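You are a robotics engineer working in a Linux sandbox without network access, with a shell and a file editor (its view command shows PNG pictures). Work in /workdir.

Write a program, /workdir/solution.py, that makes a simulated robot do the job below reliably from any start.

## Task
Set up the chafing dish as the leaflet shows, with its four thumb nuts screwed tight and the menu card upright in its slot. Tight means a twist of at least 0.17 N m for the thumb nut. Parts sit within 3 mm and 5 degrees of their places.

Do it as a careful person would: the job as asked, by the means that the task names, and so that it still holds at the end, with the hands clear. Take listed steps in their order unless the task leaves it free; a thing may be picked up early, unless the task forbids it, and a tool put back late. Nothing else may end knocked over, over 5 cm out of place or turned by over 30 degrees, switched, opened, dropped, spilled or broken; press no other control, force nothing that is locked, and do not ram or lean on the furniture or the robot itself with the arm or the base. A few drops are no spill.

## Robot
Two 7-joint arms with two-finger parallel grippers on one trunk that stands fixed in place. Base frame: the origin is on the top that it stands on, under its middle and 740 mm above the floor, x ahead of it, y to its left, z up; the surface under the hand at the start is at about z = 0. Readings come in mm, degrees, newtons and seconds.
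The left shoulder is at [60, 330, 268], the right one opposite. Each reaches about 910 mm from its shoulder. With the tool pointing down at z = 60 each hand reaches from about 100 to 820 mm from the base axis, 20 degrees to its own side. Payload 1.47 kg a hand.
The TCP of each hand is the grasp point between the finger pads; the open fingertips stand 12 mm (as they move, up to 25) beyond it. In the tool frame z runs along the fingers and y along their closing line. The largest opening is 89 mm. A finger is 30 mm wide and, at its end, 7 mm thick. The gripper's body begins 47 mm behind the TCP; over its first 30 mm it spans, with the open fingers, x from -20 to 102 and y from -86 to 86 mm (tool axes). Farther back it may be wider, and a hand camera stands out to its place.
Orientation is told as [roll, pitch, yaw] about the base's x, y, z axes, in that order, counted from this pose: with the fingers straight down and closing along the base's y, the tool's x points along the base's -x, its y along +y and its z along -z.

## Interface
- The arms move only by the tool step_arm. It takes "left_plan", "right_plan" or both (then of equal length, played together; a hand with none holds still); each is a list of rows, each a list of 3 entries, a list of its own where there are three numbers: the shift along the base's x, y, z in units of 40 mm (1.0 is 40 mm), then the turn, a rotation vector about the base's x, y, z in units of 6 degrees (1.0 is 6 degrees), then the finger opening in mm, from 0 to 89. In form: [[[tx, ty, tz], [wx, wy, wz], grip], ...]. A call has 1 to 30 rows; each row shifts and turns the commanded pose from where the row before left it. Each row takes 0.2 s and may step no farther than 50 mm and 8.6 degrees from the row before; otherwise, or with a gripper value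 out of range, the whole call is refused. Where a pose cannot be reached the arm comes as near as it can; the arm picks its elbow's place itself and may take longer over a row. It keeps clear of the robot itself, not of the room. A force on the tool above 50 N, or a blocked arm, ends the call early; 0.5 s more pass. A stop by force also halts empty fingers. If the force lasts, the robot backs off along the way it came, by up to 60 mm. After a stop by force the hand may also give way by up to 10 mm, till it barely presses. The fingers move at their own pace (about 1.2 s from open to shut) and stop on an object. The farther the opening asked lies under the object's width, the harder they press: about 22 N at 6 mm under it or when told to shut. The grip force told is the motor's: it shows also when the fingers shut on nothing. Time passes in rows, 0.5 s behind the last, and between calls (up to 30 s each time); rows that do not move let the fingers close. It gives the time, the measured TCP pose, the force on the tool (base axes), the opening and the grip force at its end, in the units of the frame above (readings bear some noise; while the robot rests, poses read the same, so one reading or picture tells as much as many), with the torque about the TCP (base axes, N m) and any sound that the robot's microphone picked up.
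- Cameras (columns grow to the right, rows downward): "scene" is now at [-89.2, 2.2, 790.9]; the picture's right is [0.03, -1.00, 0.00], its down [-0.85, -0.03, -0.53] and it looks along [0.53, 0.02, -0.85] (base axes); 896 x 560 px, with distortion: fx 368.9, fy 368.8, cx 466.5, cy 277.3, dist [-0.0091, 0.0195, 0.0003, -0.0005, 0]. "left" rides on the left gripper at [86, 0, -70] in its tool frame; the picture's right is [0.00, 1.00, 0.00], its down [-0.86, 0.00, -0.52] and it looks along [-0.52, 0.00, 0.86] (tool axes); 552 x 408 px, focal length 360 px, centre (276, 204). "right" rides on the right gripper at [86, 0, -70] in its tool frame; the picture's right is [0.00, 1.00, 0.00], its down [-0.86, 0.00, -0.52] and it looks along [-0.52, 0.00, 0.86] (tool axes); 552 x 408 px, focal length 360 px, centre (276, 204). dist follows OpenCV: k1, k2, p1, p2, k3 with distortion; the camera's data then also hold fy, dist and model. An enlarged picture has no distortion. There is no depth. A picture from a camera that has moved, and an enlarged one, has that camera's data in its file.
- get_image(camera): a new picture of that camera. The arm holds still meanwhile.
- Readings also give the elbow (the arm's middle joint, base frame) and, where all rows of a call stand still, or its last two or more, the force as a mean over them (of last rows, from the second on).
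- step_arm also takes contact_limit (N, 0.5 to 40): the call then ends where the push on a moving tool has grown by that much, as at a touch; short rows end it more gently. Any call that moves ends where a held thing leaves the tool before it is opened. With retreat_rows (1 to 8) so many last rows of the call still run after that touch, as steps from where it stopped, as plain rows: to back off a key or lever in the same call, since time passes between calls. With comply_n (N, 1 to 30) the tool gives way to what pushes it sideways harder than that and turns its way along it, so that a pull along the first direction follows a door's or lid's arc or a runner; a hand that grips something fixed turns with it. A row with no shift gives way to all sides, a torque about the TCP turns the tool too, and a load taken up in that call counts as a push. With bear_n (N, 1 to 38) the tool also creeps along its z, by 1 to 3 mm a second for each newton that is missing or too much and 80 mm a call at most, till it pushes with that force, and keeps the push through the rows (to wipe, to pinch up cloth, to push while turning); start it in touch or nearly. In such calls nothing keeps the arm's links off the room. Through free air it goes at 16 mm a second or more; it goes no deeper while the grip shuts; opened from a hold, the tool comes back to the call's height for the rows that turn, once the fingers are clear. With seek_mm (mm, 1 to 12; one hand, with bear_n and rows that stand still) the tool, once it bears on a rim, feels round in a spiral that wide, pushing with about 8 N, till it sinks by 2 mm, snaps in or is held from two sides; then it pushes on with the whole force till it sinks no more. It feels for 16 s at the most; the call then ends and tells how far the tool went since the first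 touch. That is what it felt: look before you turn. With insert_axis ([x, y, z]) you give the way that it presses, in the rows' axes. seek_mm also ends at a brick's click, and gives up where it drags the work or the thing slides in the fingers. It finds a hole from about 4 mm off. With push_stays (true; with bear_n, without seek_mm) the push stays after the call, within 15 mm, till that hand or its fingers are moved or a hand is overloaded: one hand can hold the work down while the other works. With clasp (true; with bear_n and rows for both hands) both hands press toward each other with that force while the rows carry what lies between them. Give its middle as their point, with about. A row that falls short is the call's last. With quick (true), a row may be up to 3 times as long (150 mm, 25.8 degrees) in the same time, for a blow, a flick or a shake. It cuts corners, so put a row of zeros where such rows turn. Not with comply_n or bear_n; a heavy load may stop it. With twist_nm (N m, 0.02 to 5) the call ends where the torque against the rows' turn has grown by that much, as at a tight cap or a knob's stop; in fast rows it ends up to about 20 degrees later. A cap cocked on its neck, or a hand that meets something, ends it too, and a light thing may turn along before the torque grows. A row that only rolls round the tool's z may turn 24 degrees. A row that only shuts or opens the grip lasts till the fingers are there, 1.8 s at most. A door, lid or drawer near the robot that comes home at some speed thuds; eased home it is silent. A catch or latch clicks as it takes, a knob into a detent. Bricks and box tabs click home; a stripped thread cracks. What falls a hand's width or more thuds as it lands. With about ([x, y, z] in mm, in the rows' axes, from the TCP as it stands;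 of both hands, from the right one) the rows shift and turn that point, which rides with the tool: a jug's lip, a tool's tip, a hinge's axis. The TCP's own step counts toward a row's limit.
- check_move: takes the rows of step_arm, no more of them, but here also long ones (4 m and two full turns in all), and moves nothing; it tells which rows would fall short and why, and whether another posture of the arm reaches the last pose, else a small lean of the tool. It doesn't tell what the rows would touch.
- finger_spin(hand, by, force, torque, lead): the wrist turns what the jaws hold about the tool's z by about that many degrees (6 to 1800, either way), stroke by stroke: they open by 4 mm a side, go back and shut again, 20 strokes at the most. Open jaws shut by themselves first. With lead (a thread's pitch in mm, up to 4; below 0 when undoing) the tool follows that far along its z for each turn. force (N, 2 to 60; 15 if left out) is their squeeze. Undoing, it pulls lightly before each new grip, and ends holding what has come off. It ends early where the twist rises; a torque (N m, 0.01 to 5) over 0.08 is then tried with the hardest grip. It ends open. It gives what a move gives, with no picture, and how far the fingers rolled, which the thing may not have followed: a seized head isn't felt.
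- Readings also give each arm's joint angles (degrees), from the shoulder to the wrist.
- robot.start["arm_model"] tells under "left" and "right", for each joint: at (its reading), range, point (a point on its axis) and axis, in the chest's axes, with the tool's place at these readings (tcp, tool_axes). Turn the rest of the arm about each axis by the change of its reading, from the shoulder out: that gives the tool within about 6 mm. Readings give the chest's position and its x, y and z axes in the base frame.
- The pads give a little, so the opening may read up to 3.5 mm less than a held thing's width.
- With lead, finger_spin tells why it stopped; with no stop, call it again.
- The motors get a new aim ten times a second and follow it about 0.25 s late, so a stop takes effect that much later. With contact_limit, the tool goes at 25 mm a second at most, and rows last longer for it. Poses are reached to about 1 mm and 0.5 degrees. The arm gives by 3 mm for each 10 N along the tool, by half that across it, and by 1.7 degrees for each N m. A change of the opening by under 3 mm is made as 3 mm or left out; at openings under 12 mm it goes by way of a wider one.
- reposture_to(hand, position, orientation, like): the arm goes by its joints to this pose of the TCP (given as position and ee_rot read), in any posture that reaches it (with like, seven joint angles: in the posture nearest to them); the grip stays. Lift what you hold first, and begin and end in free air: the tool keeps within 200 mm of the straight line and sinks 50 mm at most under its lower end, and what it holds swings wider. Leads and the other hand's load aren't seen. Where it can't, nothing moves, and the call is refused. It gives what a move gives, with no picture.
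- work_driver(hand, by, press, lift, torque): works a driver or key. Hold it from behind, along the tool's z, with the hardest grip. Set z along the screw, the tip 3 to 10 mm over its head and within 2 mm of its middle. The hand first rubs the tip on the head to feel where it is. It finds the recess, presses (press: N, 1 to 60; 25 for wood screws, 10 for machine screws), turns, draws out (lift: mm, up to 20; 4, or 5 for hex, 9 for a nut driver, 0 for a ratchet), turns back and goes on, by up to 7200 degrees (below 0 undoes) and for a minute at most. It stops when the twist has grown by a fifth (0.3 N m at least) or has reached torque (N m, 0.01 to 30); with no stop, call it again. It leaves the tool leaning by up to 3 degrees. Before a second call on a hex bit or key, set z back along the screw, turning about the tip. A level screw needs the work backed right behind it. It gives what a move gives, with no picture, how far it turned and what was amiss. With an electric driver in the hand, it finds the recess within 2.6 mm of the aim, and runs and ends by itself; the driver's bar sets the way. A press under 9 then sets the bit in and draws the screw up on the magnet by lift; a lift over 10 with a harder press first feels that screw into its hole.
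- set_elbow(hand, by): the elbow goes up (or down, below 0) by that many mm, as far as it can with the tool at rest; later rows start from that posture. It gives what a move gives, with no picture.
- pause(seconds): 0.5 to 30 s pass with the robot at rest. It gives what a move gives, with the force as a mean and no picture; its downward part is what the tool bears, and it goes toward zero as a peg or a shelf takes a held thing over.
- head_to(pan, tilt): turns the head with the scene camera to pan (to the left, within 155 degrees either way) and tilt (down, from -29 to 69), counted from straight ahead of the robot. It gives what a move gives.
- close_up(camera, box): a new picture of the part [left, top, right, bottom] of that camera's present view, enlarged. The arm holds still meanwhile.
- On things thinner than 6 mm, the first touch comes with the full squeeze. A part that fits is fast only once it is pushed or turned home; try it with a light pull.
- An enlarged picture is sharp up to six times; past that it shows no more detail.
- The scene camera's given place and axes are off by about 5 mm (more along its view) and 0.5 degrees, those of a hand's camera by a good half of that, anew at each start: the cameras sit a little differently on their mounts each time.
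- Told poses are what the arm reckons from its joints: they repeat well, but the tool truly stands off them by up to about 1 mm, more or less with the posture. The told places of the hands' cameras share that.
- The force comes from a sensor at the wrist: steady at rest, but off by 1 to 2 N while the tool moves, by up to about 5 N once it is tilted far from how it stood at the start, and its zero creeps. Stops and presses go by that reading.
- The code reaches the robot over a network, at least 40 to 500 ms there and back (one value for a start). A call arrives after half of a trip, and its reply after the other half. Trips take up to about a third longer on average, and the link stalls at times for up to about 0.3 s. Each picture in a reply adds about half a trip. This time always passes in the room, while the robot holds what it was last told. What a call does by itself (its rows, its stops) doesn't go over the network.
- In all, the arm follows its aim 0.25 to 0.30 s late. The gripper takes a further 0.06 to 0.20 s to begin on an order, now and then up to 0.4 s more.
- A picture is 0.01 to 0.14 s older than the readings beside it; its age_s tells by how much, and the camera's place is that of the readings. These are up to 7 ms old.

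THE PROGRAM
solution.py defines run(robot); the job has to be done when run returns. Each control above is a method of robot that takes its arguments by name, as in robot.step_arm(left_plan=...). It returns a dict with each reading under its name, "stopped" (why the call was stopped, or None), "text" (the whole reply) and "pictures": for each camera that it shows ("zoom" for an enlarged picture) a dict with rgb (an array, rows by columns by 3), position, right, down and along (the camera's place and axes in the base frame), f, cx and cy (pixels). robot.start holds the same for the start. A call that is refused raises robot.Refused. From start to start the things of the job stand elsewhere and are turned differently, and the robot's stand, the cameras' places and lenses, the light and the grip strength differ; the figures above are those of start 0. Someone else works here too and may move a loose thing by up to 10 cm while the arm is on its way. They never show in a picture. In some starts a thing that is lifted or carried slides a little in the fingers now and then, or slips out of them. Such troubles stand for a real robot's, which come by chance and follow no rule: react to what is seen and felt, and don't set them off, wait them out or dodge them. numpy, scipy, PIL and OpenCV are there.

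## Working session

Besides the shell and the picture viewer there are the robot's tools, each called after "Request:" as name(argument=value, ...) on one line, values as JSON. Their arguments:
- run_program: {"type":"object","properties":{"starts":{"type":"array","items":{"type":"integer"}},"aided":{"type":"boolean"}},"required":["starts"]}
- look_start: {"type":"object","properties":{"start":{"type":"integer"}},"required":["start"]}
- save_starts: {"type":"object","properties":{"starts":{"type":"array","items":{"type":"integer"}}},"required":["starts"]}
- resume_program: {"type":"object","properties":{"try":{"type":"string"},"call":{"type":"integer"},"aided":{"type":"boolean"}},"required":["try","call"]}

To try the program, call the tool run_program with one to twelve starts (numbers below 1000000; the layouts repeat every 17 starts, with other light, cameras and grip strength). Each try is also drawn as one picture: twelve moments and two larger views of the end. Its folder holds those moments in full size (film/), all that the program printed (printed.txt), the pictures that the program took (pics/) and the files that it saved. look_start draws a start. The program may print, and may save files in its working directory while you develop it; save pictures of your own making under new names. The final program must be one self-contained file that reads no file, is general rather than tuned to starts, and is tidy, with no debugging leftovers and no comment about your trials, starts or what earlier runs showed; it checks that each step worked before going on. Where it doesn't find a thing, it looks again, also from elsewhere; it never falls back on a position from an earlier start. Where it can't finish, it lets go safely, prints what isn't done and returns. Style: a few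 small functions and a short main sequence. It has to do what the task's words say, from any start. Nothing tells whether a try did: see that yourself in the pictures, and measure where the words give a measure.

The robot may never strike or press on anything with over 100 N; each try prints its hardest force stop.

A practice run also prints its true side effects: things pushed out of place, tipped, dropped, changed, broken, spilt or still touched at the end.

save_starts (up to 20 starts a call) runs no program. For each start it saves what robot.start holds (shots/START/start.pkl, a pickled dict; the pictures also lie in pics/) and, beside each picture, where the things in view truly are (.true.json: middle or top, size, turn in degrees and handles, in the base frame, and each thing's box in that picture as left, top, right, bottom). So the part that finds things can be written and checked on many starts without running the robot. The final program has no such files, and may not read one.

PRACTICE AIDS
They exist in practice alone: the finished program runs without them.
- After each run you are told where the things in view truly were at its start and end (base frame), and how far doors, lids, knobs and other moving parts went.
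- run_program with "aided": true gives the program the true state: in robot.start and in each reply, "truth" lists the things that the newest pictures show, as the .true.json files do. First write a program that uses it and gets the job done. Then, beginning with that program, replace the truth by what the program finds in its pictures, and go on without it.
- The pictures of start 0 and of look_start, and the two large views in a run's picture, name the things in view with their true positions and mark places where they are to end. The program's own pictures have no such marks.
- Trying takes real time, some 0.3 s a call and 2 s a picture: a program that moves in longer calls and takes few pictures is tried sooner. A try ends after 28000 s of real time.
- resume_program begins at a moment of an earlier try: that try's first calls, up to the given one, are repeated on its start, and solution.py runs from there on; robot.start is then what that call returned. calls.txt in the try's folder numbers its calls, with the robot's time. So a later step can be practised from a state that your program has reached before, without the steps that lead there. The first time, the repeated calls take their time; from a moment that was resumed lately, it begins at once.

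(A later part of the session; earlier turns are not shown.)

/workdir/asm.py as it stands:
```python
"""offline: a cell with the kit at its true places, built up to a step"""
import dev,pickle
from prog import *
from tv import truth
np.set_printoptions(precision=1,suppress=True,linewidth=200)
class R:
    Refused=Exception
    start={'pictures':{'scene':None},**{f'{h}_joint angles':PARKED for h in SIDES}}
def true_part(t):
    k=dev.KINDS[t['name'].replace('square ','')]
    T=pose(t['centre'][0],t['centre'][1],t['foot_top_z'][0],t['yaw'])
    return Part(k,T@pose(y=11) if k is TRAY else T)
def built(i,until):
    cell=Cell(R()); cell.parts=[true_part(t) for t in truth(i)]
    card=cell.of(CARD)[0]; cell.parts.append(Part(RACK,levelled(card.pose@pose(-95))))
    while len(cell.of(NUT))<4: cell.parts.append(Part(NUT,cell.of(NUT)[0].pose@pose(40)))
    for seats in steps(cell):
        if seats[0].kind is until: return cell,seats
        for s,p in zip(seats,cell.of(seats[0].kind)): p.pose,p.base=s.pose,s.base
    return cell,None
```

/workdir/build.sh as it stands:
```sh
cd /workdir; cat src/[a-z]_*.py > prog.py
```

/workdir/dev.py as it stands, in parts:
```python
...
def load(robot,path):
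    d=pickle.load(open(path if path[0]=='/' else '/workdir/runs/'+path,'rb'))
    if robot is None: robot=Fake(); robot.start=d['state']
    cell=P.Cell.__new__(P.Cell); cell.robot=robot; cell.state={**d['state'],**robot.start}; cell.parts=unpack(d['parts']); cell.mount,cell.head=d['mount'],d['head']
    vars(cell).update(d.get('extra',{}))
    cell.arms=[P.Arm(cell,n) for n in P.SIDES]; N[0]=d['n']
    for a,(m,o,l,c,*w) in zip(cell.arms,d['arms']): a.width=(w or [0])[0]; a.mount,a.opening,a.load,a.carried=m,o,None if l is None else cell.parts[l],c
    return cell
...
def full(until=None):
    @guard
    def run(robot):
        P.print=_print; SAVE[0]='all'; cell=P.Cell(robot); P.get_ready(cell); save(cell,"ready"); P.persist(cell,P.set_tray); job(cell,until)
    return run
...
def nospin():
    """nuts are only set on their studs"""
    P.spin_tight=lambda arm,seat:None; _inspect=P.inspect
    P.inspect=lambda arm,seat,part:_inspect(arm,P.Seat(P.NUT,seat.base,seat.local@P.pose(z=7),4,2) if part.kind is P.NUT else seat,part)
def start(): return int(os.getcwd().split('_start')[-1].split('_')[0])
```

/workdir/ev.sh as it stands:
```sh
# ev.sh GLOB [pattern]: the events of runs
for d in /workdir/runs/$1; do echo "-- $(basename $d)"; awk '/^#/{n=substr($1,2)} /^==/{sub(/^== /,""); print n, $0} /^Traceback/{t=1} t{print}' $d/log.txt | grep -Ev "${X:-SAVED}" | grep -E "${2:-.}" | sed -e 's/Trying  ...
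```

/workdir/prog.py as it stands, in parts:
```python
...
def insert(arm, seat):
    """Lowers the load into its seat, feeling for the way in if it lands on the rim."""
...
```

Request:
look_start(start=15)

```text
time: 0.0
left_position: [371.3, 126.2, 302.9]
left_ee_rot: [0.0, -0.1, -0.1]
left_force: [0.0, 0.0, 0.0]
left_wrist_torque: [0.0, 0.0, 0.0]
left_finger_gap: 88.9
left_finger_force: 0.1
left_joint angles: [43.3, -21.1, -8.5, 125.4, -3.2, 75.5, -143.9]
left_elbow: [24.0, 375.0, 560.0]
right_position: [416.5, -201.3, 313.3]
right_ee_rot: [0.0, 0.0, 0.0]
right_force: [0.0, 0.0, 0.0]
right_wrist_torque: [0.0, 0.0, 0.0]
right_finger_gap: 88.9
right_finger_force: 0.0
right_joint angles: [65.4, -25.5, -37.0, 122.0, -15.3, 79.2, -145.9]
right_elbow: [52.1, -423.1, 551.0]
chest position: [-0.0, 0.1, 267.9]
chest axes: [[1.0, 0.0, 0.0], [0.0, 1.0, 0.0], [0.0, 0.0, 1.0]]
head pan, tilt: [-1.9, 59.9]
pictures: runs/038_start15/pics/000_scene.png, runs/038_start15/pics/000_right.png, runs/038_start15/pics/000_left.png
```

```bash
cd /workdir && cat lay.py && ls shots | tr '\n' ' ' && ls runs | tail -30 | tr '\n' ' ' && df -h . | tail -1
```

```text
"""offline: every layout's parts at their true places, with the easel as seen"""
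import dev,pickle,os
from prog import *
from tv import truth
from asm import R,true_part
def make(i):
    cell=Cell(R()); cell.parts=[true_part(t) for t in truth(i)]
    d=pickle.load(open(f'shots/{i}/start.pkl','rb'))['pictures']['scene']
    K=np.array([[d['f'],0,d['cx']],[0,d.get('fy',d['f']),d['cy']],[0,0,1]]); K2=K.copy(); K2[1,1]=d['f']
    d=dict(d,rgb=cv2.undistort(d['rgb'],K,np.array(d.get('dist',[0,0,0,0.])),None,K2))
    pic=Picture(d); dev.SAVE[0]=False
    T=dev._detect(cell,[Part(TRAY,EYE)],pic,around(cell.tray.pose[:3,3],60),but=cell.parts)
    off=(cell.tray.pose-T[0])[:3,3] if T else np.zeros(3)
    EASEL=EASELS[i in(14,15)]; E=dev._detect(cell,[Part(EASEL,EYE)],pic,(100,700,-600,300),but=cell.parts)
    card=cell.of(CARD)[0]; cell.parts.append(Part(RACK,levelled(card.pose@pose(-95))))
    for p in cell.of(LEG)+[card]: p.base=cell.parts[-1]
    if E: cell.parts.append(Part(EASEL,shifted(E[0],*off)))
    print(i,off.round(),dev.fmt(cell.parts[-1].pose) if E else None,len(cell.of(NUT)),flush=True)
    return dev.pack(cell.parts)
def load(i,until=None):
    cell=Cell(R()); cell.parts=dev.unpack(pickle.load(open('layouts.pkl','rb'))[i])
    for a in cell.arms:
        T=link_frames(a.side,PARKED)[TOOL]
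        cell.state.update({f'{a.name}_position':T[:3,3],f'{a.name}_ee_rot':Rotation.from_matrix((T@DOWN)[:3,:3]).as_euler('xyz',degrees=True),f'{a.name}_finger_gap':88})
    cell.spots=[p.moved(EYE) for p in cell.parts if p.kind.holds and not p.base]
    return cell
def build(cell,until):
    for seats in steps(cell):
        if seats[0].kind is until: return seats
        for s,p in zip(seats,cell.of(seats[0].kind)): p.pose,p.base=s.pose,s.base
if __name__=='__main__':
    from multiprocessing import Pool
    pickle.dump(Pool(2).map(make,range(17)),open('layouts.pkl','wb'))
0 1 10 11 12 13 14 15 16 2 3 4 5 6 7 8 9 030_start116 030_start95 031_start0 031_start103 031_start104 031_start108 032_start121 032_start124 032_start125 032_start130 033_start15 034_start136 034_start139 034_start143 034_start144 034_start145 034_start148 034_start149 034_start150 035_start144 036_start156 036_start157 036_start159 036_start160 036_start161 036_start163 036_start169 036_start170 037_start15 038_start15 /dev/vda        252G   15G   67G  18% /
```

View /workdir/runs/038_start15/pics/000_scene.png

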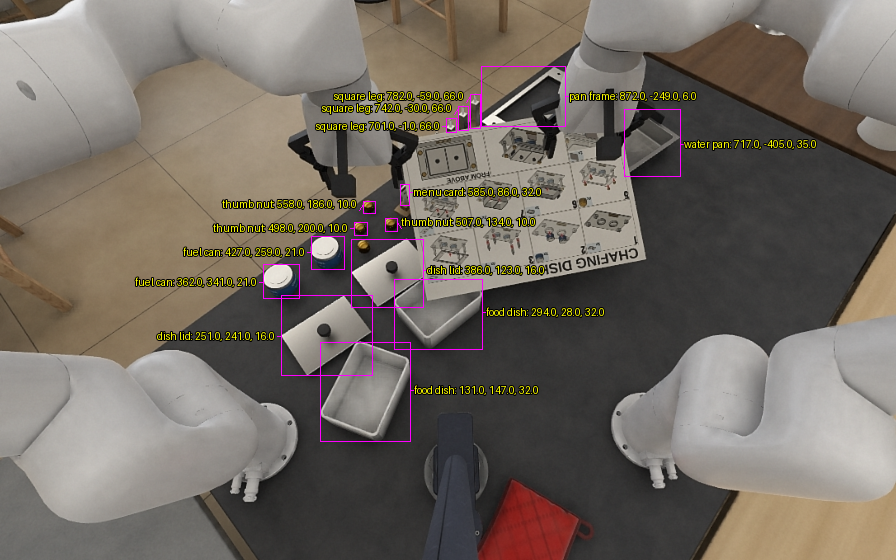

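View /workdir/runs/038_start15/pics/000_right.png

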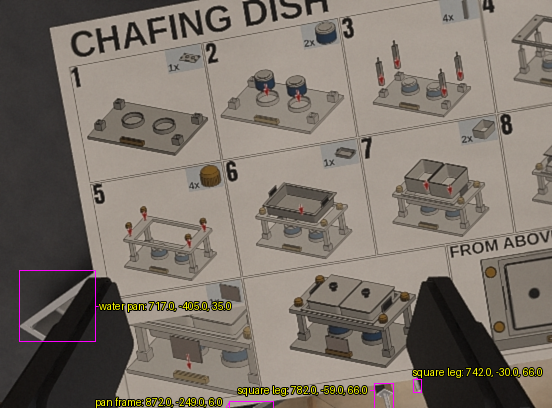

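```bash
cd /workdir && python -c "
import json
for t in json.load(open('shots/15/pics/000_scene.true.json')) if isinstance(json.load(open('shots/15/pics/000_scene.true.json')),list) else json.load(open('shots/15/pics/000_scene.true.json'))['things']: print(t)
" | cut -c1-220
```

```text
{'name': 'burner tray', 'centre': [545.0, -101.0, 17.0], 'size': [310.0, 202.0, 34.0], 'yaw': 133.0, 'tilt': 0, 'foot_top_z': [0.0, 34.0]}
{'name': 'square leg', 'centre': [782.0, -59.0, 66.0], 'size': [16.0, 16.0, 121.0], 'yaw': 144.0, 'tilt': 0, 'foot_top_z': [5.0, 126.0], 'box': [470, 94, 480, 128]}
{'name': 'square leg', 'centre': [742.0, -30.0, 66.0], 'size': [16.0, 16.0, 121.0], 'yaw': 144.0, 'tilt': 0, 'foot_top_z': [5.0, 126.0], 'box': [458, 106, 468, 130]}
{'name': 'square leg', 'centre': [701.0, -1.0, 66.0], 'size': [16.0, 16.0, 121.0], 'yaw': 144.0, 'tilt': 0, 'foot_top_z': [5.0, 126.0], 'box': [446, 118, 456, 132]}
{'name': 'fuel can', 'centre': [427.0, 259.0, 21.0], 'size': [58.0, 58.0, 42.0], 'yaw': 123.0, 'tilt': 0, 'foot_top_z': [0.0, 42.0], 'box': [311, 236, 344, 269]}
{'name': 'fuel can', 'centre': [362.0, 341.0, 21.0], 'size': [58.0, 58.0, 42.0], 'yaw': 120.0, 'tilt': 0, 'foot_top_z': [0.0, 42.0], 'box': [263, 264, 299, 298]}
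{'name': 'pan frame', 'centre': [872.0, -249.0, 6.0], 'size': [306.0, 178.0, 12.0], 'yaw': 136.0, 'tilt': 0, 'foot_top_z': [0.0, 12.0], 'box': [481, 66, 565, 126]}
{'name': 'water pan', 'centre': [717.0, -405.0, 35.0], 'size': [236.0, 166.0, 70.0], 'yaw': 127.0, 'tilt': 0, 'foot_top_z': [0.0, 70.0], 'box': [624, 109, 680, 176]}
{'name': 'food dish', 'centre': [294.0, 28.0, 32.0], 'size': [102.0, 138.0, 64.0], 'yaw': -140.0, 'tilt': 0, 'foot_top_z': [0.0, 64.0], 'box': [394, 279, 482, 349]}
{'name': 'dish lid', 'centre': [386.0, 123.0, 16.0], 'size': [100.0, 138.0, 31.0], 'yaw': -143.0, 'tilt': 0, 'foot_top_z': [0.0, 31.0], 'box': [351, 239, 423, 307]}
{'name': 'food dish', 'centre': [131.0, 147.0, 32.0], 'size': [102.0, 138.0, 64.0], 'yaw': -111.0, 'tilt': 0, 'foot_top_z': [0.0, 64.0], 'box': [320, 342, 410, 441]}
{'name': 'dish lid', 'centre': [251.0, 241.0, 16.0], 'size': [100.0, 138.0, 31.0], 'yaw': -143.0, 'tilt': 0, 'foot_top_z': [0.0, 31.0], 'box': [281, 295, 372, 375]}
{'name': 'menu card', 'centre': [585.0, 86.0, 32.0], 'size': [70.0, 4.0, 55.0], 'yaw': 144.0, 'tilt': 9, 'foot_top_z': [5.0, 60.0], 'box': [400, 184, 409, 205]}
{'name': 'thumb nut', 'centre': [558.0, 186.0, 10.0], 'size': [25.0, 25.0, 20.0], 'yaw': 126.0, 'tilt': 0, 'foot_top_z': [0.0, 20.0], 'box': [363, 201, 375, 213]}
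{'name': 'thumb nut', 'centre': [498.0, 200.0, 10.0], 'size': [25.0, 25.0, 20.0], 'yaw': 141.0, 'tilt': 0, 'foot_top_z': [0.0, 20.0], 'box': [354, 222, 367, 235]}
{'name': 'thumb nut', 'centre': [507.0, 134.0, 10.0], 'size': [25.0, 25.0, 20.0], 'yaw': 103.0, 'tilt': 0, 'foot_top_z': [0.0, 20.0], 'box': [385, 218, 397, 231]}
```

```bash
cd /workdir && export OMP_NUM_THREADS=1 && sh build.sh && cat fake.py && time python fake.py 7 5 2>&1 | tail -20
```

```text
"""offline: a kinematic stand-in for the robot, with vision stubbed out"""
import dev,lay,sys,time
import prog as P
from prog import *
class Fake:
    Refused=KeyError
    def __init__(s,cell,verbose=False): s.cell=cell; s.v=verbose; s.worst={}; s.n=0; s.path=[]; s.notes=[]
    def put(s,arm,q,gap=None):
        T=link_frames(arm.side,q)[TOOL]
        r={f'{arm.name}_position':T[:3,3],f'{arm.name}_ee_rot':Rotation.from_matrix((T@DOWN)[:3,:3]).as_euler('xyz',degrees=True),f'{arm.name}_joint angles':q,'stopped':None,'time':0}
        if gap is not None: r[f'{arm.name}_finger_gap']=gap
        s.path.append(T[:3,3]); return r
    def watch(s,arm,q,what):
        c=arm.room().clearance(*placed_balls(arm.side,q,ARM_BALLS))
        if c<s.worst.get('arm',(99,))[0]: s.worst['arm']=(round(c),what)
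    def reposture_to(s,hand,position,orientation,like):
        arm=s.cell.arms[hand=='right']; s.n+=1
        for q in np.linspace(arm.joints,like,8): s.watch(arm,q,'travel')
        if s.v: print('   rep',hand,np.round(like),np.round(position),np.round(orientation),arm.load and f'lean{lean(link_frames(arm.side,like)[7]@arm.carried):.0f} {(link_frames(arm.side,like)[7]@arm.carried)[:3,3].round()}')
        return s.put(arm,np.array(like))
    def finger_spin(s,hand,**k): return {'stopped':'torque asked'}
    def step_arm(s,left_plan=None,right_plan=None,about=None,**k):
        arm=s.cell.arms[right_plan is not None]; rows=left_plan or right_plan; q=arm.joints.copy(); T=arm.tool; s.n+=1; stop=None
        for t,w,g in rows:
            T=shifted(from_twist(np.r_[0,0,0,6*np.array(w)])@shifted(T,*-T[:3,3]),*(T[:3,3]+40*np.array(t)))
            for _ in range(20):
                F=link_frames(arm.side,q); miss=np.r_[T[:3,3]-F[7,:3,3],200*np.radians(turn_between(F[7],T))]
                if abs(miss).max()<.02: break
                ax=np.array([F[i,:3,1] if i%2 else arm.side*F[i,:3,2] for i in range(7)])
                J=np.vstack([np.cross(ax,F[7,:3,3]-F[:7,:3,3]).T,200*ax.T]); d=np.degrees(J.T@np.linalg.solve(J@J.T+np.eye(6),miss))
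                q=np.clip(q+d*min(1,5/abs(d).max()),*LIMITS)
            if abs(miss).max()>2 and not stop: stop=1; s.notes.append(f'short{abs(miss).max():.0f}@{sys._getframe(4).f_code.co_name}/{sys._getframe(5).f_code.co_name}')
            s.watch(arm,q,'slide')
        if s.v: print('   step',arm.name,np.round(q),np.round(T[:3,3]),g)
        return s.put(arm,q,g if g else s.width)
def stub(cell,verbose=False):
    R=cell.robot=Fake(cell,verbose)
    class Pic: fingers=[]
    P.Arm.look=P.Cell.look=lambda *a:Pic()
    P.refit=lambda *a,**k:Fit(EYE,1,99,EYE); P.is_upended=P.aligned=P.sight=P.check_load=lambda *a,**k:None
    P.review=lambda cell:[setattr(p,'lost',False) for p in cell.parts]; P.complete=lambda *a:None
    if not hasattr(P,'_approach'): P._approach=P.approach
    def approach(plan): R.width=plan.hold.width; P._approach(plan)
    def lower(arm,level,limit=6): arm.slide(shifted(arm.tool,z=max(level,0)-arm.load.pose[2,3]),pace=10); return 0
    P.approach=approach; P.lower=lower
    if not hasattr(P,'_centre'): P._centre=P.centre
    def centre(cell,seat,part):
        part.pose=shifted(part.pose,1.2,1.2); P._centre(cell,seat,part)
        if part.nudges!=1: R.notes.append(f'nudges{part.nudges}')
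    P.centre=centre
    if not hasattr(P,'_ease'): P._ease=P.ease
    def ease(cell,part,shifts,cost):
        c=cost(); r=P._ease(cell,part,shifts,cost)
        if c>37: R.notes.append(f'cost {c:.0f}>{cost():.0f}')
        return r
    P.ease=ease
    if not hasattr(P,'_view'): P._view=P.Arm.viewpoint
    def viewpoint(arm,point,span,*a,**k):
        r=P._view(arm,point,span,*a,**k)
        if r is None and not a: R.notes.append('noview')
        if r is not None and a: R.notes.append(f'side{a[0][0]}')
        return r
    P.Arm.viewpoint=viewpoint
    return R
def whole(i,verbose=None,plans=False):
    cell=lay.load(i); out=[]
    for x,y,_ in np.vstack([circle(r,0,*cell.of(NUT)[0].pose[:2,3]) for r in (50,70,90,120)]):
        if len(cell.of(NUT))<4 and Room(cell.solids()).clearance(np.array([[x,y,10.]]))>38: cell.parts.append(Part(NUT,pose(x,y)))
    R=stub(cell); P.print=lambda *a:R.notes.append(str(a[0])[14:]); dev.log=lambda *a:R.notes.append(' '.join(map(str,a[1:5]))) if a[0]=='== PLAN' and plans else None
    P.carry=dev._carry; dev.RNG[0]=np.random.default_rng(0)
    def stage(name,f):
        R.worst={}; R.path=[]; R.n=0; R.notes=[]; R.v=name==verbose; t=time.process_time()
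        try: f(); P.clear_hands(cell)
        except Trouble as e: R.notes.append(f'FAILED {e}')
        w=R.worst.get('arm',(99,''))
        if w[0]<15 or R.notes or name=='frame': out.append(f"   {name} {w} calls{R.n} {time.process_time()-t:.0f}s {sorted(set(R.notes))[-6:]}")
        return not any('FAILED' in n for n in R.notes)
    stage('tray',lambda:P.set_tray(cell)); n=0
    while (seat:=next(P.open_seats(cell),None)) and n<17 and stage(dev.short(seat.kind),lambda:P.fill(cell,seat)): n+=1
    return '\n'.join([f'{i}: {n}']+out)
if __name__=='__main__':
    from multiprocessing import Pool
    a=sys.argv[1:]
    if a and not a[-1].isdigit(): print(whole(int(a[0]),a[1],True))
    else:
        for l in Pool(2,maxtasksperchild=1).imap(whole,map(int,a or [0,1,3,4,5,6,7,8,9,10,11,12,13,16])): print(l,flush=True)
7: 17
   frame (3, 'slide') calls54 67s ['cost 191>54', 'cost 86>0', 'side120', 'side240']
5: 17
   frame (5, 'travel') calls30 4s ['side0', 'side120', 'side240']
real	1m43.095s
user	2m4.212s
sys	0m0.778s
```

```bash
cd /workdir && cp -r src src_ctx12 && cat > solution.py <<'E'
import sys; sys.path.insert(0,'/workdir')
import dev
def run(robot):
    dev.DROP.update(nut=.7,leg=.25,can=.4)
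    if dev.start()%17 not in (7,5): dev.nospin()
    dev.full(dev.P.PAN)(robot)
E
```

```text
(no output)
```

Request:
run_program(starts=[177,187,171,173,175,178,180,183], aided=true)

```text
start 177: the program ran to its end; ended at 1894 s after 932 calls; force stops 1, the hardest at 50 N; side effects: none; picture: runs/039_start177/film.png
truly, at the start (base frame, mm): burner tray middle [531.0, -95.0, 17.0], turned 136.0 degrees; square leg middle [772.0, -41.0, 66.0], turned 135.0 degrees; square leg middle [737.0, -5.0, 66.0], turned 135.0 degrees; square leg middle [702.0, 30.0, 66.0], turned 135.0 degrees; square leg middle [667.0, 66.0, 66.0], turned 135.0 degrees; fuel can middle [403.0, 254.0, 21.0], turned 138.0 degrees; fuel can middle [341.0, 304.0, 21.0], turned 129.0 degrees; pan frame middle [874.0, -317.0, 6.0], turned 137.0 degrees; water pan middle [697.0, -437.0, 35.0], turned 133.0 degrees; food dish middle [284.0, 10.0, 32.0], turned -138.0 degrees; dish lid middle [392.0, 113.0, 16.0], turned -133.0 degrees; food dish middle [114.0, 79.0, 32.0], turned -138.0 degrees; dish lid middle [231.0, 222.0, 16.0], turned -144.0 degrees; menu card middle [600.0, 133.0, 33.0], turned 135.0 degrees; thumb nut middle [538.0, 104.0, 10.0], turned 156.0 degrees; thumb nut middle [536.0, 198.0, 10.0], turned 154.0 degrees
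truly, at the end (base frame, mm): burner tray middle [506.0, -169.0, 17.0], turned 137.0 degrees; square leg middle [557.0, -315.0, 73.0], turned -45.0 degrees; square leg middle [639.0, -228.0, 73.0], turned 135.0 degrees; square leg middle [358.0, -127.0, 73.0], turned 135.0 degrees; square leg middle [440.0, -39.0, 73.0], turned -43.0 degrees; fuel can middle [539.0, -214.0, 32.0], turned -115.0 degrees; fuel can middle [459.0, -139.0, 33.0], turned 132.0 degrees; pan frame middle [498.0, -176.0, 118.0], turned 137.0 degrees; water pan middle [673.0, -480.0, 35.0], turned 134.0 degrees; food dish middle [283.0, 10.0, 32.0], turned -138.0 degrees; dish lid middle [391.0, 114.0, 16.0], turned -134.0 degrees; food dish middle [114.0, 79.0, 32.0], turned -138.0 degrees; dish lid middle [231.0, 222.0, 16.0], turned -144.0 degrees; menu card middle [600.0, 133.0, 33.0], turned 135.0 degrees; thumb nut middle [507.0, -127.0, 24.0], turned -148.0 degrees; thumb nut middle [358.0, -127.0, 134.0], turned 38.0 degrees
/workdir/prog.py:1632: UserWarning: Gimbal lock detected. Setting third angle to zero since it is not possible to uniquely determine all angles.
  if plan and plan_move(cell, [Part(part.kind, goal)], seat.pose, seat.rise):
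FAILED the thumb nut doesn't get into its place
/workdir/prog.py:1676: UserWarning: Gimbal lock detected. Setting third angle to zero since it is not possible to uniquely determine all angles.
  plan = plan_move(cell, parts, seat.pose, seat.rise)

start 187: the program ran to its end; ended at 1182 s after 686 calls; force stops 0; side effects: none; picture: runs/039_start187/film.png
truly, at the start (base frame, mm): burner tray middle [525.0, -119.0, 17.0], turned 138.0 degrees; square leg middle [771.0, -76.0, 66.0], turned 144.0 degrees; square leg middle [731.0, -46.0, 66.0], turned 144.0 degrees; square leg middle [690.0, -17.0, 66.0], turned 144.0 degrees; square leg middle [650.0, 12.0, 66.0], turned 144.0 degrees; fuel can middle [405.0, 251.0, 21.0], turned 129.0 degrees; fuel can middle [367.0, 343.0, 21.0], turned 127.0 degrees; pan frame middle [891.0, -307.0, 6.0], turned 139.0 degrees; water pan middle [684.0, -392.0, 35.0], turned 133.0 degrees; food dish middle [288.0, 21.0, 32.0], turned -149.0 degrees; dish lid middle [384.0, 120.0, 16.0], turned -129.0 degrees; food dish middle [148.0, 149.0, 32.0], turned -139.0 degrees; dish lid middle [268.0, 235.0, 16.0], turned -139.0 degrees; menu card middle [573.0, 68.0, 33.0], turned 144.0 degrees; thumb nut middle [526.0, 179.0, 10.0], turned 131.0 degrees; thumb nut middle [485.0, 224.0, 10.0], turned 153.0 degrees
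truly, at the end (base frame, mm): burner tray middle [525.0, -119.0, 17.0], turned 138.0 degrees; square leg middle [376.0, -80.0, 73.0], turned 48.0 degrees; square leg middle [660.0, -174.0, 73.0], turned 138.0 degrees; square leg middle [456.0, 9.0, 73.0], turned 138.0 degrees; square leg middle [580.0, -263.0, 73.0], turned 48.0 degrees; fuel can middle [559.0, -164.0, 33.0], turned 133.0 degrees; fuel can middle [478.0, -91.0, 33.0], turned 129.0 degrees; pan frame middle [518.0, -128.0, 118.0], turned 139.0 degrees; water pan middle [685.0, -442.0, 35.0], turned 133.0 degrees; food dish middle [288.0, 21.0, 32.0], turned -149.0 degrees; dish lid middle [384.0, 120.0, 16.0], turned -129.0 degrees; food dish middle [148.0, 149.0, 32.0], turned -139.0 degrees; dish lid middle [268.0, 235.0, 16.0], turned -139.0 degrees; menu card middle [575.0, 67.0, 33.0], turned 144.0 degrees; thumb nut middle [456.0, 9.0, 140.0], turned -95.0 degrees; thumb nut middle [376.0, -80.0, 140.0], turned 144.0 degrees
/workdir/prog.py:1631: UserWarning: Gimbal lock detected. Setting third angle to zero since it is not possible to uniquely determine all angles.
  plan = plan_move(cell, [part], goal, headroom(part.kind), holds)
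/workdir/prog.py:1676: UserWarning: Gimbal lock detected. Setting third angle to zero since it is not possible to uniquely determine all angles.
  plan = plan_move(cell, parts, seat.pose, seat.rise)

start 171: the program ran to its end; ended at 1934 s after 982 calls; force stops 0; side effects: none; picture: runs/039_start171/film.png
truly, at the start (base frame, mm): burner tray middle [567.0, 108.0, 17.0], turned 88.0 degrees; square leg middle [734.0, -37.0, 66.0], turned 95.0 degrees; square leg middle [730.0, 13.0, 66.0], turned 95.0 degrees; square leg middle [726.0, 63.0, 66.0], turned 95.0 degrees; square leg middle [722.0, 113.0, 66.0], turned 95.0 degrees; fuel can middle [759.0, 442.0, 21.0], turned 99.0 degrees; fuel can middle [719.0, 533.0, 21.0], turned 85.0 degrees; pan frame middle [691.0, -251.0, 6.0], turned 90.0 degrees; water pan middle [481.0, -203.0, 35.0], turned 89.0 degrees; food dish middle [474.0, 360.0, 32.0], turned -167.0 degrees; dish lid middle [606.0, 357.0, 16.0], turned -180.0 degrees; food dish middle [416.0, 528.0, 32.0], turned -175.0 degrees; dish lid middle [587.0, 541.0, 16.0], turned -169.0 degrees; menu card middle [714.0, 208.0, 33.0], turned 95.0 degrees; thumb nut middle [761.0, 310.0, 10.0], turned 80.0 degrees; thumb nut middle [686.0, 419.0, 10.0], turned 79.0 degrees
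truly, at the end (base frame, mm): burner tray middle [527.0, 109.0, 17.0], turned 89.0 degrees; square leg middle [459.0, 247.0, 73.0], turned 88.0 degrees; square leg middle [453.0, -27.0, 73.0], turned 179.0 degrees; square leg middle [580.0, 244.0, 73.0], turned -1.0 degrees; fuel can middle [515.0, 54.0, 33.0], turned 102.0 degrees; fuel can middle [517.0, 164.0, 33.0], turned 81.0 degrees; pan frame middle [516.0, 110.0, 118.0], turned 88.0 degrees; water pan middle [482.0, -206.0, 35.0], turned 87.0 degrees; food dish middle [473.0, 360.0, 32.0], turned -167.0 degrees; dish lid middle [608.0, 359.0, 16.0], turned 180.0 degrees; food dish middle [416.0, 528.0, 32.0], turned -175.0 degrees; dish lid middle [587.0, 541.0, 16.0], turned -169.0 degrees; menu card middle [715.0, 209.0, 33.0], turned 94.0 degrees; thumb nut middle [459.0, 247.0, 140.0], turned 105.0 degrees; thumb nut middle [580.0, 244.0, 140.0], turned 66.0 degrees; thumb nut middle [453.0, -27.0, 140.0], turned -97.0 degrees
/workdir/prog.py:1632: UserWarning: Gimbal lock detected. Setting third angle to zero since it is not possible to uniquely determine all angles.
  if plan and plan_move(cell, [Part(part.kind, goal)], seat.pose, seat.rise):
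/workdir/prog.py:1676: UserWarning: Gimbal lock detected. Setting third angle to zero since it is not possible to uniquely determine all angles.
  plan = plan_move(cell, parts, seat.pose, seat.rise)
FAILED the thumb nut doesn't get into its place

start 173: the program ran to its end; ended at 1429 s after 799 calls; force stops 0; side effects: none; picture: runs/039_start173/film.png
truly, at the start (base frame, mm): burner tray middle [524.0, -118.0, 17.0], turned 132.0 degrees; square leg middle [739.0, -83.0, 66.0], turned 141.0 degrees; square leg middle [701.0, -52.0, 66.0], turned 141.0 degrees; square leg middle [662.0, -20.0, 66.0], turned 141.0 degrees; square leg middle [623.0, 11.0, 66.0], turned 141.0 degrees; fuel can middle [443.0, 268.0, 21.0], turned 149.0 degrees; fuel can middle [330.0, 352.0, 21.0], turned 117.0 degrees; pan frame middle [858.0, -268.0, 6.0], turned 139.0 degrees; water pan middle [692.0, -432.0, 35.0], turned 134.0 degrees; food dish middle [269.0, -11.0, 32.0], turned -120.0 degrees; dish lid middle [375.0, 93.0, 16.0], turned -138.0 degrees; food dish middle [144.0, 151.0, 32.0], turned -154.0 degrees; dish lid middle [272.0, 240.0, 16.0], turned -137.0 degrees; menu card middle [549.0, 71.0, 33.0], turned 141.0 degrees; thumb nut middle [551.0, 193.0, 10.0], turned 144.0 degrees; thumb nut middle [511.0, 217.0, 10.0], turned 124.0 degrees
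truly, at the end (base frame, mm): burner tray middle [495.0, -145.0, 17.0], turned 132.0 degrees; square leg middle [351.0, -91.0, 73.0], turned 42.0 degrees; square leg middle [624.0, -213.0, 73.0], turned 132.0 degrees; square leg middle [535.0, -294.0, 73.0], turned 132.0 degrees; square leg middle [439.0, -10.0, 73.0], turned -138.0 degrees; fuel can middle [524.0, -193.0, 33.0], turned 146.0 degrees; fuel can middle [451.0, -112.0, 33.0], turned 133.0 degrees; pan frame middle [488.0, -153.0, 118.0], turned 132.0 degrees; water pan middle [622.0, -431.0, 35.0], turned 135.0 degrees; food dish middle [268.0, -11.0, 32.0], turned -120.0 degrees; dish lid middle [381.0, 95.0, 16.0], turned -138.0 degrees; food dish middle [144.0, 151.0, 32.0], turned -154.0 degrees; dish lid middle [272.0, 240.0, 16.0], turned -137.0 degrees; menu card middle [549.0, 73.0, 33.0], turned 140.0 degrees; thumb nut middle [349.0, 25.0, 11.0], turned -2.0 degrees; thumb nut middle [440.0, -11.0, 140.0], turned 110.0 degrees
FAILED the thumb nut doesn't get into its place

start 175: the program ran to its end; ended at 1912 s after 818 calls; force stops 0; side effects: none; picture: runs/039_start175/film.png
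truly, at the start (base frame, mm): burner tray middle [543.0, 113.0, 17.0], turned 91.0 degrees; square leg middle [732.0, -48.0, 66.0], turned 91.0 degrees; square leg middle [732.0, 2.0, 66.0], turned 91.0 degrees; square leg middle [731.0, 52.0, 66.0], turned 91.0 degrees; square leg middle [730.0, 102.0, 66.0], turned 91.0 degrees; fuel can middle [751.0, 449.0, 21.0], turned 85.0 degrees; fuel can middle [759.0, 559.0, 21.0], turned 89.0 degrees; pan frame middle [674.0, -273.0, 6.0], turned 93.0 degrees; water pan middle [475.0, -210.0, 35.0], turned 90.0 degrees; food dish middle [470.0, 366.0, 32.0], turned -180.0 degrees; dish lid middle [601.0, 365.0, 16.0], turned 173.0 degrees; food dish middle [432.0, 527.0, 32.0], turned 177.0 degrees; dish lid middle [563.0, 559.0, 16.0], turned 179.0 degrees; menu card middle [729.0, 197.0, 33.0], turned 91.0 degrees; thumb nut middle [767.0, 320.0, 10.0], turned 88.0 degrees; thumb nut middle [781.0, 370.0, 10.0], turned 93.0 degrees
truly, at the end (base frame, mm): burner tray middle [543.0, 113.0, 17.0], turned 91.0 degrees; square leg middle [474.0, -26.0, 73.0], turned 89.0 degrees; square leg middle [469.0, 248.0, 73.0], turned -1.0 degrees; square leg middle [589.0, 251.0, 73.0], turned 89.0 degrees; fuel can middle [531.0, 168.0, 33.0], turned 89.0 degrees; fuel can middle [534.0, 58.0, 33.0], turned 89.0 degrees; pan frame middle [532.0, 113.0, 118.0], turned 91.0 degrees; water pan middle [475.0, -210.0, 35.0], turned 90.0 degrees; food dish middle [470.0, 366.0, 32.0], turned -180.0 degrees; dish lid middle [601.0, 365.0, 16.0], turned 173.0 degrees; food dish middle [432.0, 527.0, 32.0], turned 177.0 degrees; dish lid middle [563.0, 559.0, 16.0], turned 179.0 degrees; menu card middle [730.0, 197.0, 33.0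], turned 91.0 degrees; thumb nut middle [469.0, 248.0, 134.0], turned -61.0 degrees; thumb nut middle [474.0, -26.0, 134.0], turned -10.0 degrees; thumb nut middle [589.0, 251.0, 134.0], turned -136.0 degrees
/workdir/prog.py:1632: UserWarning: Gimbal lock detected. Setting third angle to zero since it is not possible to uniquely determine all angles.
  if plan and plan_move(cell, [Part(part.kind, goal)], seat.pose, seat.rise):
/workdir/prog.py:1676: UserWarning: Gimbal lock detected. Setting third angle to zero since it is not possible to uniquely determine all angles.
  plan = plan_move(cell, parts, seat.pose, seat.rise)

start 178: the program ran to its end; ended at 1034 s after 653 calls; force stops 0; side effects: none; picture: runs/039_start178/film.png
truly, at the start (base frame, mm): burner tray middle [566.0, -86.0, 17.0], turned 140.0 degrees; square leg middle [767.0, -67.0, 66.0], turned 135.0 degrees; square leg middle [732.0, -32.0, 66.0], turned 135.0 degrees; square leg middle [696.0, 4.0, 66.0], turned 135.0 degrees; square leg middle [661.0, 39.0, 66.0], turned 135.0 degrees; fuel can middle [402.0, 227.0, 21.0], turned 135.0 degrees; fuel can middle [334.0, 356.0, 21.0], turned 111.0 degrees; pan frame middle [866.0, -264.0, 6.0], turned 138.0 degrees; water pan middle [727.0, -404.0, 35.0], turned 134.0 degrees; food dish middle [284.0, -8.0, 32.0], turned -141.0 degrees; dish lid middle [364.0, 99.0, 16.0], turned -132.0 degrees; food dish middle [122.0, 113.0, 32.0], turned -158.0 degrees; dish lid middle [218.0, 254.0, 16.0], turned -151.0 degrees; menu card middle [594.0, 106.0, 33.0], turned 135.0 degrees; thumb nut middle [553.0, 190.0, 10.0], turned 131.0 degrees; thumb nut middle [505.0, 217.0, 10.0], turned 126.0 degrees
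truly, at the end (base frame, mm): burner tray middle [541.0, -114.0, 17.0], turned 141.0 degrees; square leg middle [390.0, -82.0, 73.0], turned 51.0 degrees; square leg middle [678.0, -164.0, 73.0], turned 140.0 degrees; square leg middle [466.0, 10.0, 73.0], turned 141.0 degrees; square leg middle [601.0, -256.0, 73.0], turned 141.0 degrees; fuel can middle [492.0, -88.0, 32.0], turned -66.0 degrees; fuel can middle [576.0, -157.0, 32.0], turned -45.0 degrees; pan frame middle [534.0, -123.0, 118.0], turned 140.0 degrees; water pan middle [727.0, -404.0, 35.0], turned 134.0 degrees; food dish middle [284.0, -8.0, 32.0], turned -141.0 degrees; dish lid middle [363.0, 101.0, 16.0], turned -130.0 degrees; food dish middle [122.0, 113.0, 32.0], turned -158.0 degrees; dish lid middle [218.0, 254.0, 16.0], turned -151.0 degrees; menu card middle [595.0, 105.0, 33.0], turned 135.0 degrees; thumb nut middle [466.0, 10.0, 140.0], turned 143.0 degrees; thumb nut middle [390.0, -82.0, 140.0], turned 119.0 degrees

start 180: the program ran to its end; ended at 2131 s after 1380 calls; force stops 0; side effects: cd fuel1 on the floor; picture: runs/039_start180/film.png
truly, at the start (base frame, mm): burner tray middle [573.0, -90.0, 17.0], turned 135.0 degrees; square leg middle [788.0, -50.0, 66.0], turned 142.0 degrees; square leg middle [749.0, -19.0, 66.0], turned 142.0 degrees; square leg middle [710.0, 12.0, 66.0], turned 142.0 degrees; square leg middle [671.0, 43.0, 66.0], turned 142.0 degrees; fuel can middle [432.0, 260.0, 21.0], turned 133.0 degrees; fuel can middle [358.0, 349.0, 21.0], turned 140.0 degrees; pan frame middle [903.0, -290.0, 6.0], turned 136.0 degrees; water pan middle [723.0, -409.0, 35.0], turned 135.0 degrees; food dish middle [298.0, -7.0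, 32.0], turned -129.0 degrees; dish lid middle [406.0, 105.0, 16.0], turned -143.0 degrees; food dish middle [151.0, 120.0, 32.0], turned -151.0 degrees; dish lid middle [285.0, 237.0, 16.0], turned -141.0 degrees; menu card middle [596.0, 102.0, 33.0], turned 142.0 degrees; thumb nut middle [529.0, 200.0, 10.0], turned 146.0 degrees; thumb nut middle [487.0, 226.0, 10.0], turned 138.0 degrees
truly, at the end (base frame, mm): burner tray middle [545.0, -117.0, 17.0], turned 135.0 degrees; square leg middle [358.0, 277.0, 11.0], turned 90.0 degrees; square leg middle [399.0, -70.0, 73.0], turned -45.0 degrees; square leg middle [591.0, -264.0, 73.0], turned 135.0 degrees; square leg middle [676.0, -180.0, 73.0], turned 135.0 degrees; fuel can middle [425.0, 253.0, 21.0], turned 133.0 degrees; fuel can middle [546.0, 348.0, -711.0], turned 132.0 degrees; pan frame middle [903.0, -290.0, 6.0], turned 136.0 degrees; water pan middle [723.0, -409.0, 35.0], turned 135.0 degrees; food dish middle [298.0, -7.0, 32.0], turned -129.0 degrees; dish lid middle [406.0, 105.0, 16.0], turned -143.0 degrees; food dish middle [151.0, 120.0, 32.0], turned -151.0 degrees; dish lid middle [285.0, 237.0, 16.0], turned -141.0 degrees; menu card middle [596.0, 102.0, 33.0], turned 142.0 degrees; thumb nut middle [529.0, 200.0, 10.0], turned 146.0 degrees; thumb nut middle [487.0, 226.0, 10.0], turned 138.0 degrees
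FAILED the fuel can doesn't get into its place
FAILED the fuel can doesn't get into its place
/workdir/prog.py:1631: UserWarning: Gimbal lock detected. Setting third angle to zero since it is not possible to uniquely determine all angles.
  plan = plan_move(cell, [part], goal, headroom(part.kind), holds)
FAILED the leg doesn't get into its place

start 183: the program ran to its end; ended at 1693 s after 1068 calls; force stops 0; side effects: none; picture: runs/039_start183/film.png
truly, at the start (base frame, mm): burner tray middle [551.0, 93.0, 17.0], turned 84.0 degrees; square leg middle [711.0, -41.0, 66.0], turned 89.0 degrees; square leg middle [713.0, 9.0, 66.0], turned 89.0 degrees; square leg middle [714.0, 59.0, 66.0], turned 89.0 degrees; square leg middle [715.0, 109.0, 66.0], turned 89.0 degrees; fuel can middle [733.0, 433.0, 21.0], turned 87.0 degrees; fuel can middle [727.0, 565.0, 21.0], turned 87.0 degrees; pan frame middle [675.0, -245.0, 6.0], turned 90.0 degrees; water pan middle [467.0, -260.0, 35.0], turned 93.0 degrees; food dish middle [458.0, 351.0, 32.0], turned -175.0 degrees; dish lid middle [597.0, 359.0, 16.0], turned -171.0 degrees; food dish middle [353.0, 524.0, 32.0], turned 157.0 degrees; dish lid middle [605.0, 551.0, 16.0], turned -166.0 degrees; menu card middle [718.0, 204.0, 33.0], turned 89.0 degrees; thumb nut middle [756.0, 310.0, 10.0], turned 96.0 degrees; thumb nut middle [769.0, 371.0, 10.0], turned 101.0 degrees
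truly, at the end (base frame, mm): burner tray middle [512.0, 97.0, 17.0], turned 84.0 degrees; square leg middle [427.0, -32.0, 73.0], turned 84.0 degrees; square leg middle [455.0, 240.0, 73.0], turned 84.0 degrees; square leg middle [546.0, -44.0, 73.0], turned 84.0 degrees; square leg middle [574.0, 228.0, 73.0], turned 84.0 degrees; fuel can middle [506.0, 153.0, 33.0], turned 107.0 degrees; fuel can middle [496.0, 43.0, 33.0], turned 81.0 degrees; pan frame middle [500.0, 97.0, 118.0], turned 85.0 degrees; water pan middle [467.0, -260.0, 35.0], turned 93.0 degrees; food dish middle [458.0, 351.0, 32.0], turned -175.0 degrees; dish lid middle [595.0, 360.0, 16.0], turned -172.0 degrees; food dish middle [353.0, 524.0, 32.0], turned 157.0 degrees; dish lid middle [605.0, 551.0, 16.0], turned -166.0 degrees; menu card middle [718.0, 204.0, 33.0], turned 89.0 degrees; thumb nut middle [546.0, -44.0, 140.0], turned 90.0 degrees; thumb nut middle [455.0, 240.0, 140.0], turned 92.0 degrees
FAILED the thumb nut doesn't get into its place
```

```bash
cd /workdir && X='SAVED|DONE|PLACES' W=150 sh ev.sh '039_start177' | grep -v 'PLAN leg\|PLAN fuel\|PLAN menu\|PLAN pan\|PLAN water\|PLAN burner' | awk '{k=$1 $2 $3; if(k!=p) print; p=k}'
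```

```text
-- 039_start177
88 INJECT fuel can (511.3 136.6 82.2|1.2 0.1 6.6)
89 PRINT injected drop
103 MAKE fuel can [428. 245. 10.] 3 NONE truth ((482 266 20) -134 177) 18s
114 MAKE fuel can [511. 137. 20.] 3 NONE truth ((482 266 20) -134 177) 19s
220 INJECT leg (647 -192.6 167.3|0.9 -1.6 132.1)
221 PRINT injected drop
235 MAKE leg [ 638. -119. 10.] 3 q0.73 [ 639.3 -113.2 9.2] lean90 truth ((639 -113 8) -37 90) 20s
285 INJECT leg (523.2 -17.2 91.5|-0.2 -0.1 133.8)
286 PRINT injected drop
299 MAKE leg [663. 72. 10.] 3 q0.74 [619.9 78. 12.6] lean86 truth ((620 79 13) 123 86) 18s
331 MAKE leg [422. 258. 10.] 3 q0.83 [403.8 253. 61.2] lean0 truth ((404 254 61) 1 0) 19s
483 PLAN thumb nut right 21 (0 0 27.4|0 0 -45) [ 47. 39. 0. 78. 0. 63. -86.] 14.9
520 PLAN thumb nut right 19 (0 0 27.4|0 0 -120) [54. 41. 0. 75. 0. 64. -5.] 4.4
553 PLAN thumb nut left 1 (0 0 27.4|0 0 180) [ 25. 17. 0. 112. -0. 51. 26.] 0.8
565 INJECT thumb nut (440.1 -25.6 206.1|0.1 -0.2 1.1)
566 PRINT injected drop
581 MAKE thumb nut [519. -1. 10.] 3 q0.80 [519.6 -1.6 11. ] lean4 truth ((520 -1 10) 47 0) 18s
581 PLAN thumb nut left 3 (0 0 27.4|0 0 135) [ 34. 25. 0. 100. 4. 57. 39.] 0.3
592 PRINT the thumb nut has slipped
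607 MAKE thumb nut [ 522. -131. 10.] 2 q0.52 [ 508.6 -129. 23.2] lean163 truth ((507 -127 24) -148 90) 19s
620 MAKE thumb nut [510. 4. 9.] 3 NONE truth ((507 -127 24) -148 90) 19s
620 NO PLAN thumb nut (440 -38.9 130|0 0 136.5) 0.1
620 PLAN thumb nut left 4 (-14.6 -0.8 -26.6|-163.6 -3.3 101.1) [46. 37. 0. 77. -0. 67. 76.] 0.1
623 PRINT the thumb nut is not where it should be
636 MAKE thumb nut [ 509. -129. 23.] 2 q0.63 [ 508.4 -129.1 25.3] lean96 truth ((507 -127 24) -148 90) 16s
636 NO PLAN thumb nut (440 -38.9 130|0 0 136.5) 0.2
636 PLAN thumb nut left 1 (-39.2 -0 8.5|-96.1 -0.4 90) [46. 36. 0. 76. 0. 67. 76.] 0.1
640 PRINT the left hand was stopped: stopped in row 5 (left hand): the force on the tool changed by as much as was asked; the commanded pose now lies 
646 NO PLAN thumb nut (440 -38.9 130|0 0 136.5) 0.2
646 PLAN thumb nut left 125 (-17.6 2.1 10|90 0 -102) [ 48. 29. 0. 95. -14. 48. -95.] 0
652 PRINT the left hand was stopped: stopped in row 2 (left hand): the force on the tool changed by as much as was asked; the commanded pose now lies 
658 NO PLAN thumb nut (440 -38.9 130|0 0 136.5) 0.2
658 PLAN thumb nut left 2 (-39.2 0.2 8.5|-97.2 32.6 86.1) [ 46. 36. 0. 77. -0. 67. 106.] 0.1
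668 PRINT the thumb nut is not where it should be
685 MAKE thumb nut [ 507. -130. 25.] 2 q0.57 [ 508.5 -127.8 25.8] lean87 truth ((507 -127 24) -148 90) 17s
685 NO PLAN thumb nut (440 -38.9 130|0 0 136.5) 0.2
685 PLAN thumb nut left 124 (-15 0 10|90 0 -90) [ 46. 42. 0. 70. -1. 71. -104.] 0.1
692 PRINT the left hand was stopped: stopped in row 2 (left hand): the force on the tool changed by as much as was asked; the commanded pose now lies 
692 FAILED the thumb nut doesn't get into its place
740 PRINT a thumb nut can't be found
782 PRINT a thumb nut can't be found
825 PRINT a thumb nut can't be found
854 PLAN thumb nut left 1 (0 0 27.4|0 0 165) [ 16. 11. 0. 121. 0. 48. 1.] 0.7
866 INJECT thumb nut (354.1 -121.8 205.4|0 0.2 1.4)
867 PRINT injected drop
881 MAKE thumb nut [502. 25. 10.] 3 q0.68 [498.1 23.7 13.4] lean85 truth ((498 25 12) -90 88) 16s
882 PLAN thumb nut left 178 (-14.9 0 10|-180 90 0) [ 34. 21. 0. 105. 3. 58. -149.] 1.4
912 PLAN thumb nut left 0 (0 0 27.4|0 0 30) [57. 13. 0. 96. -0. 71. 43.] 0
```

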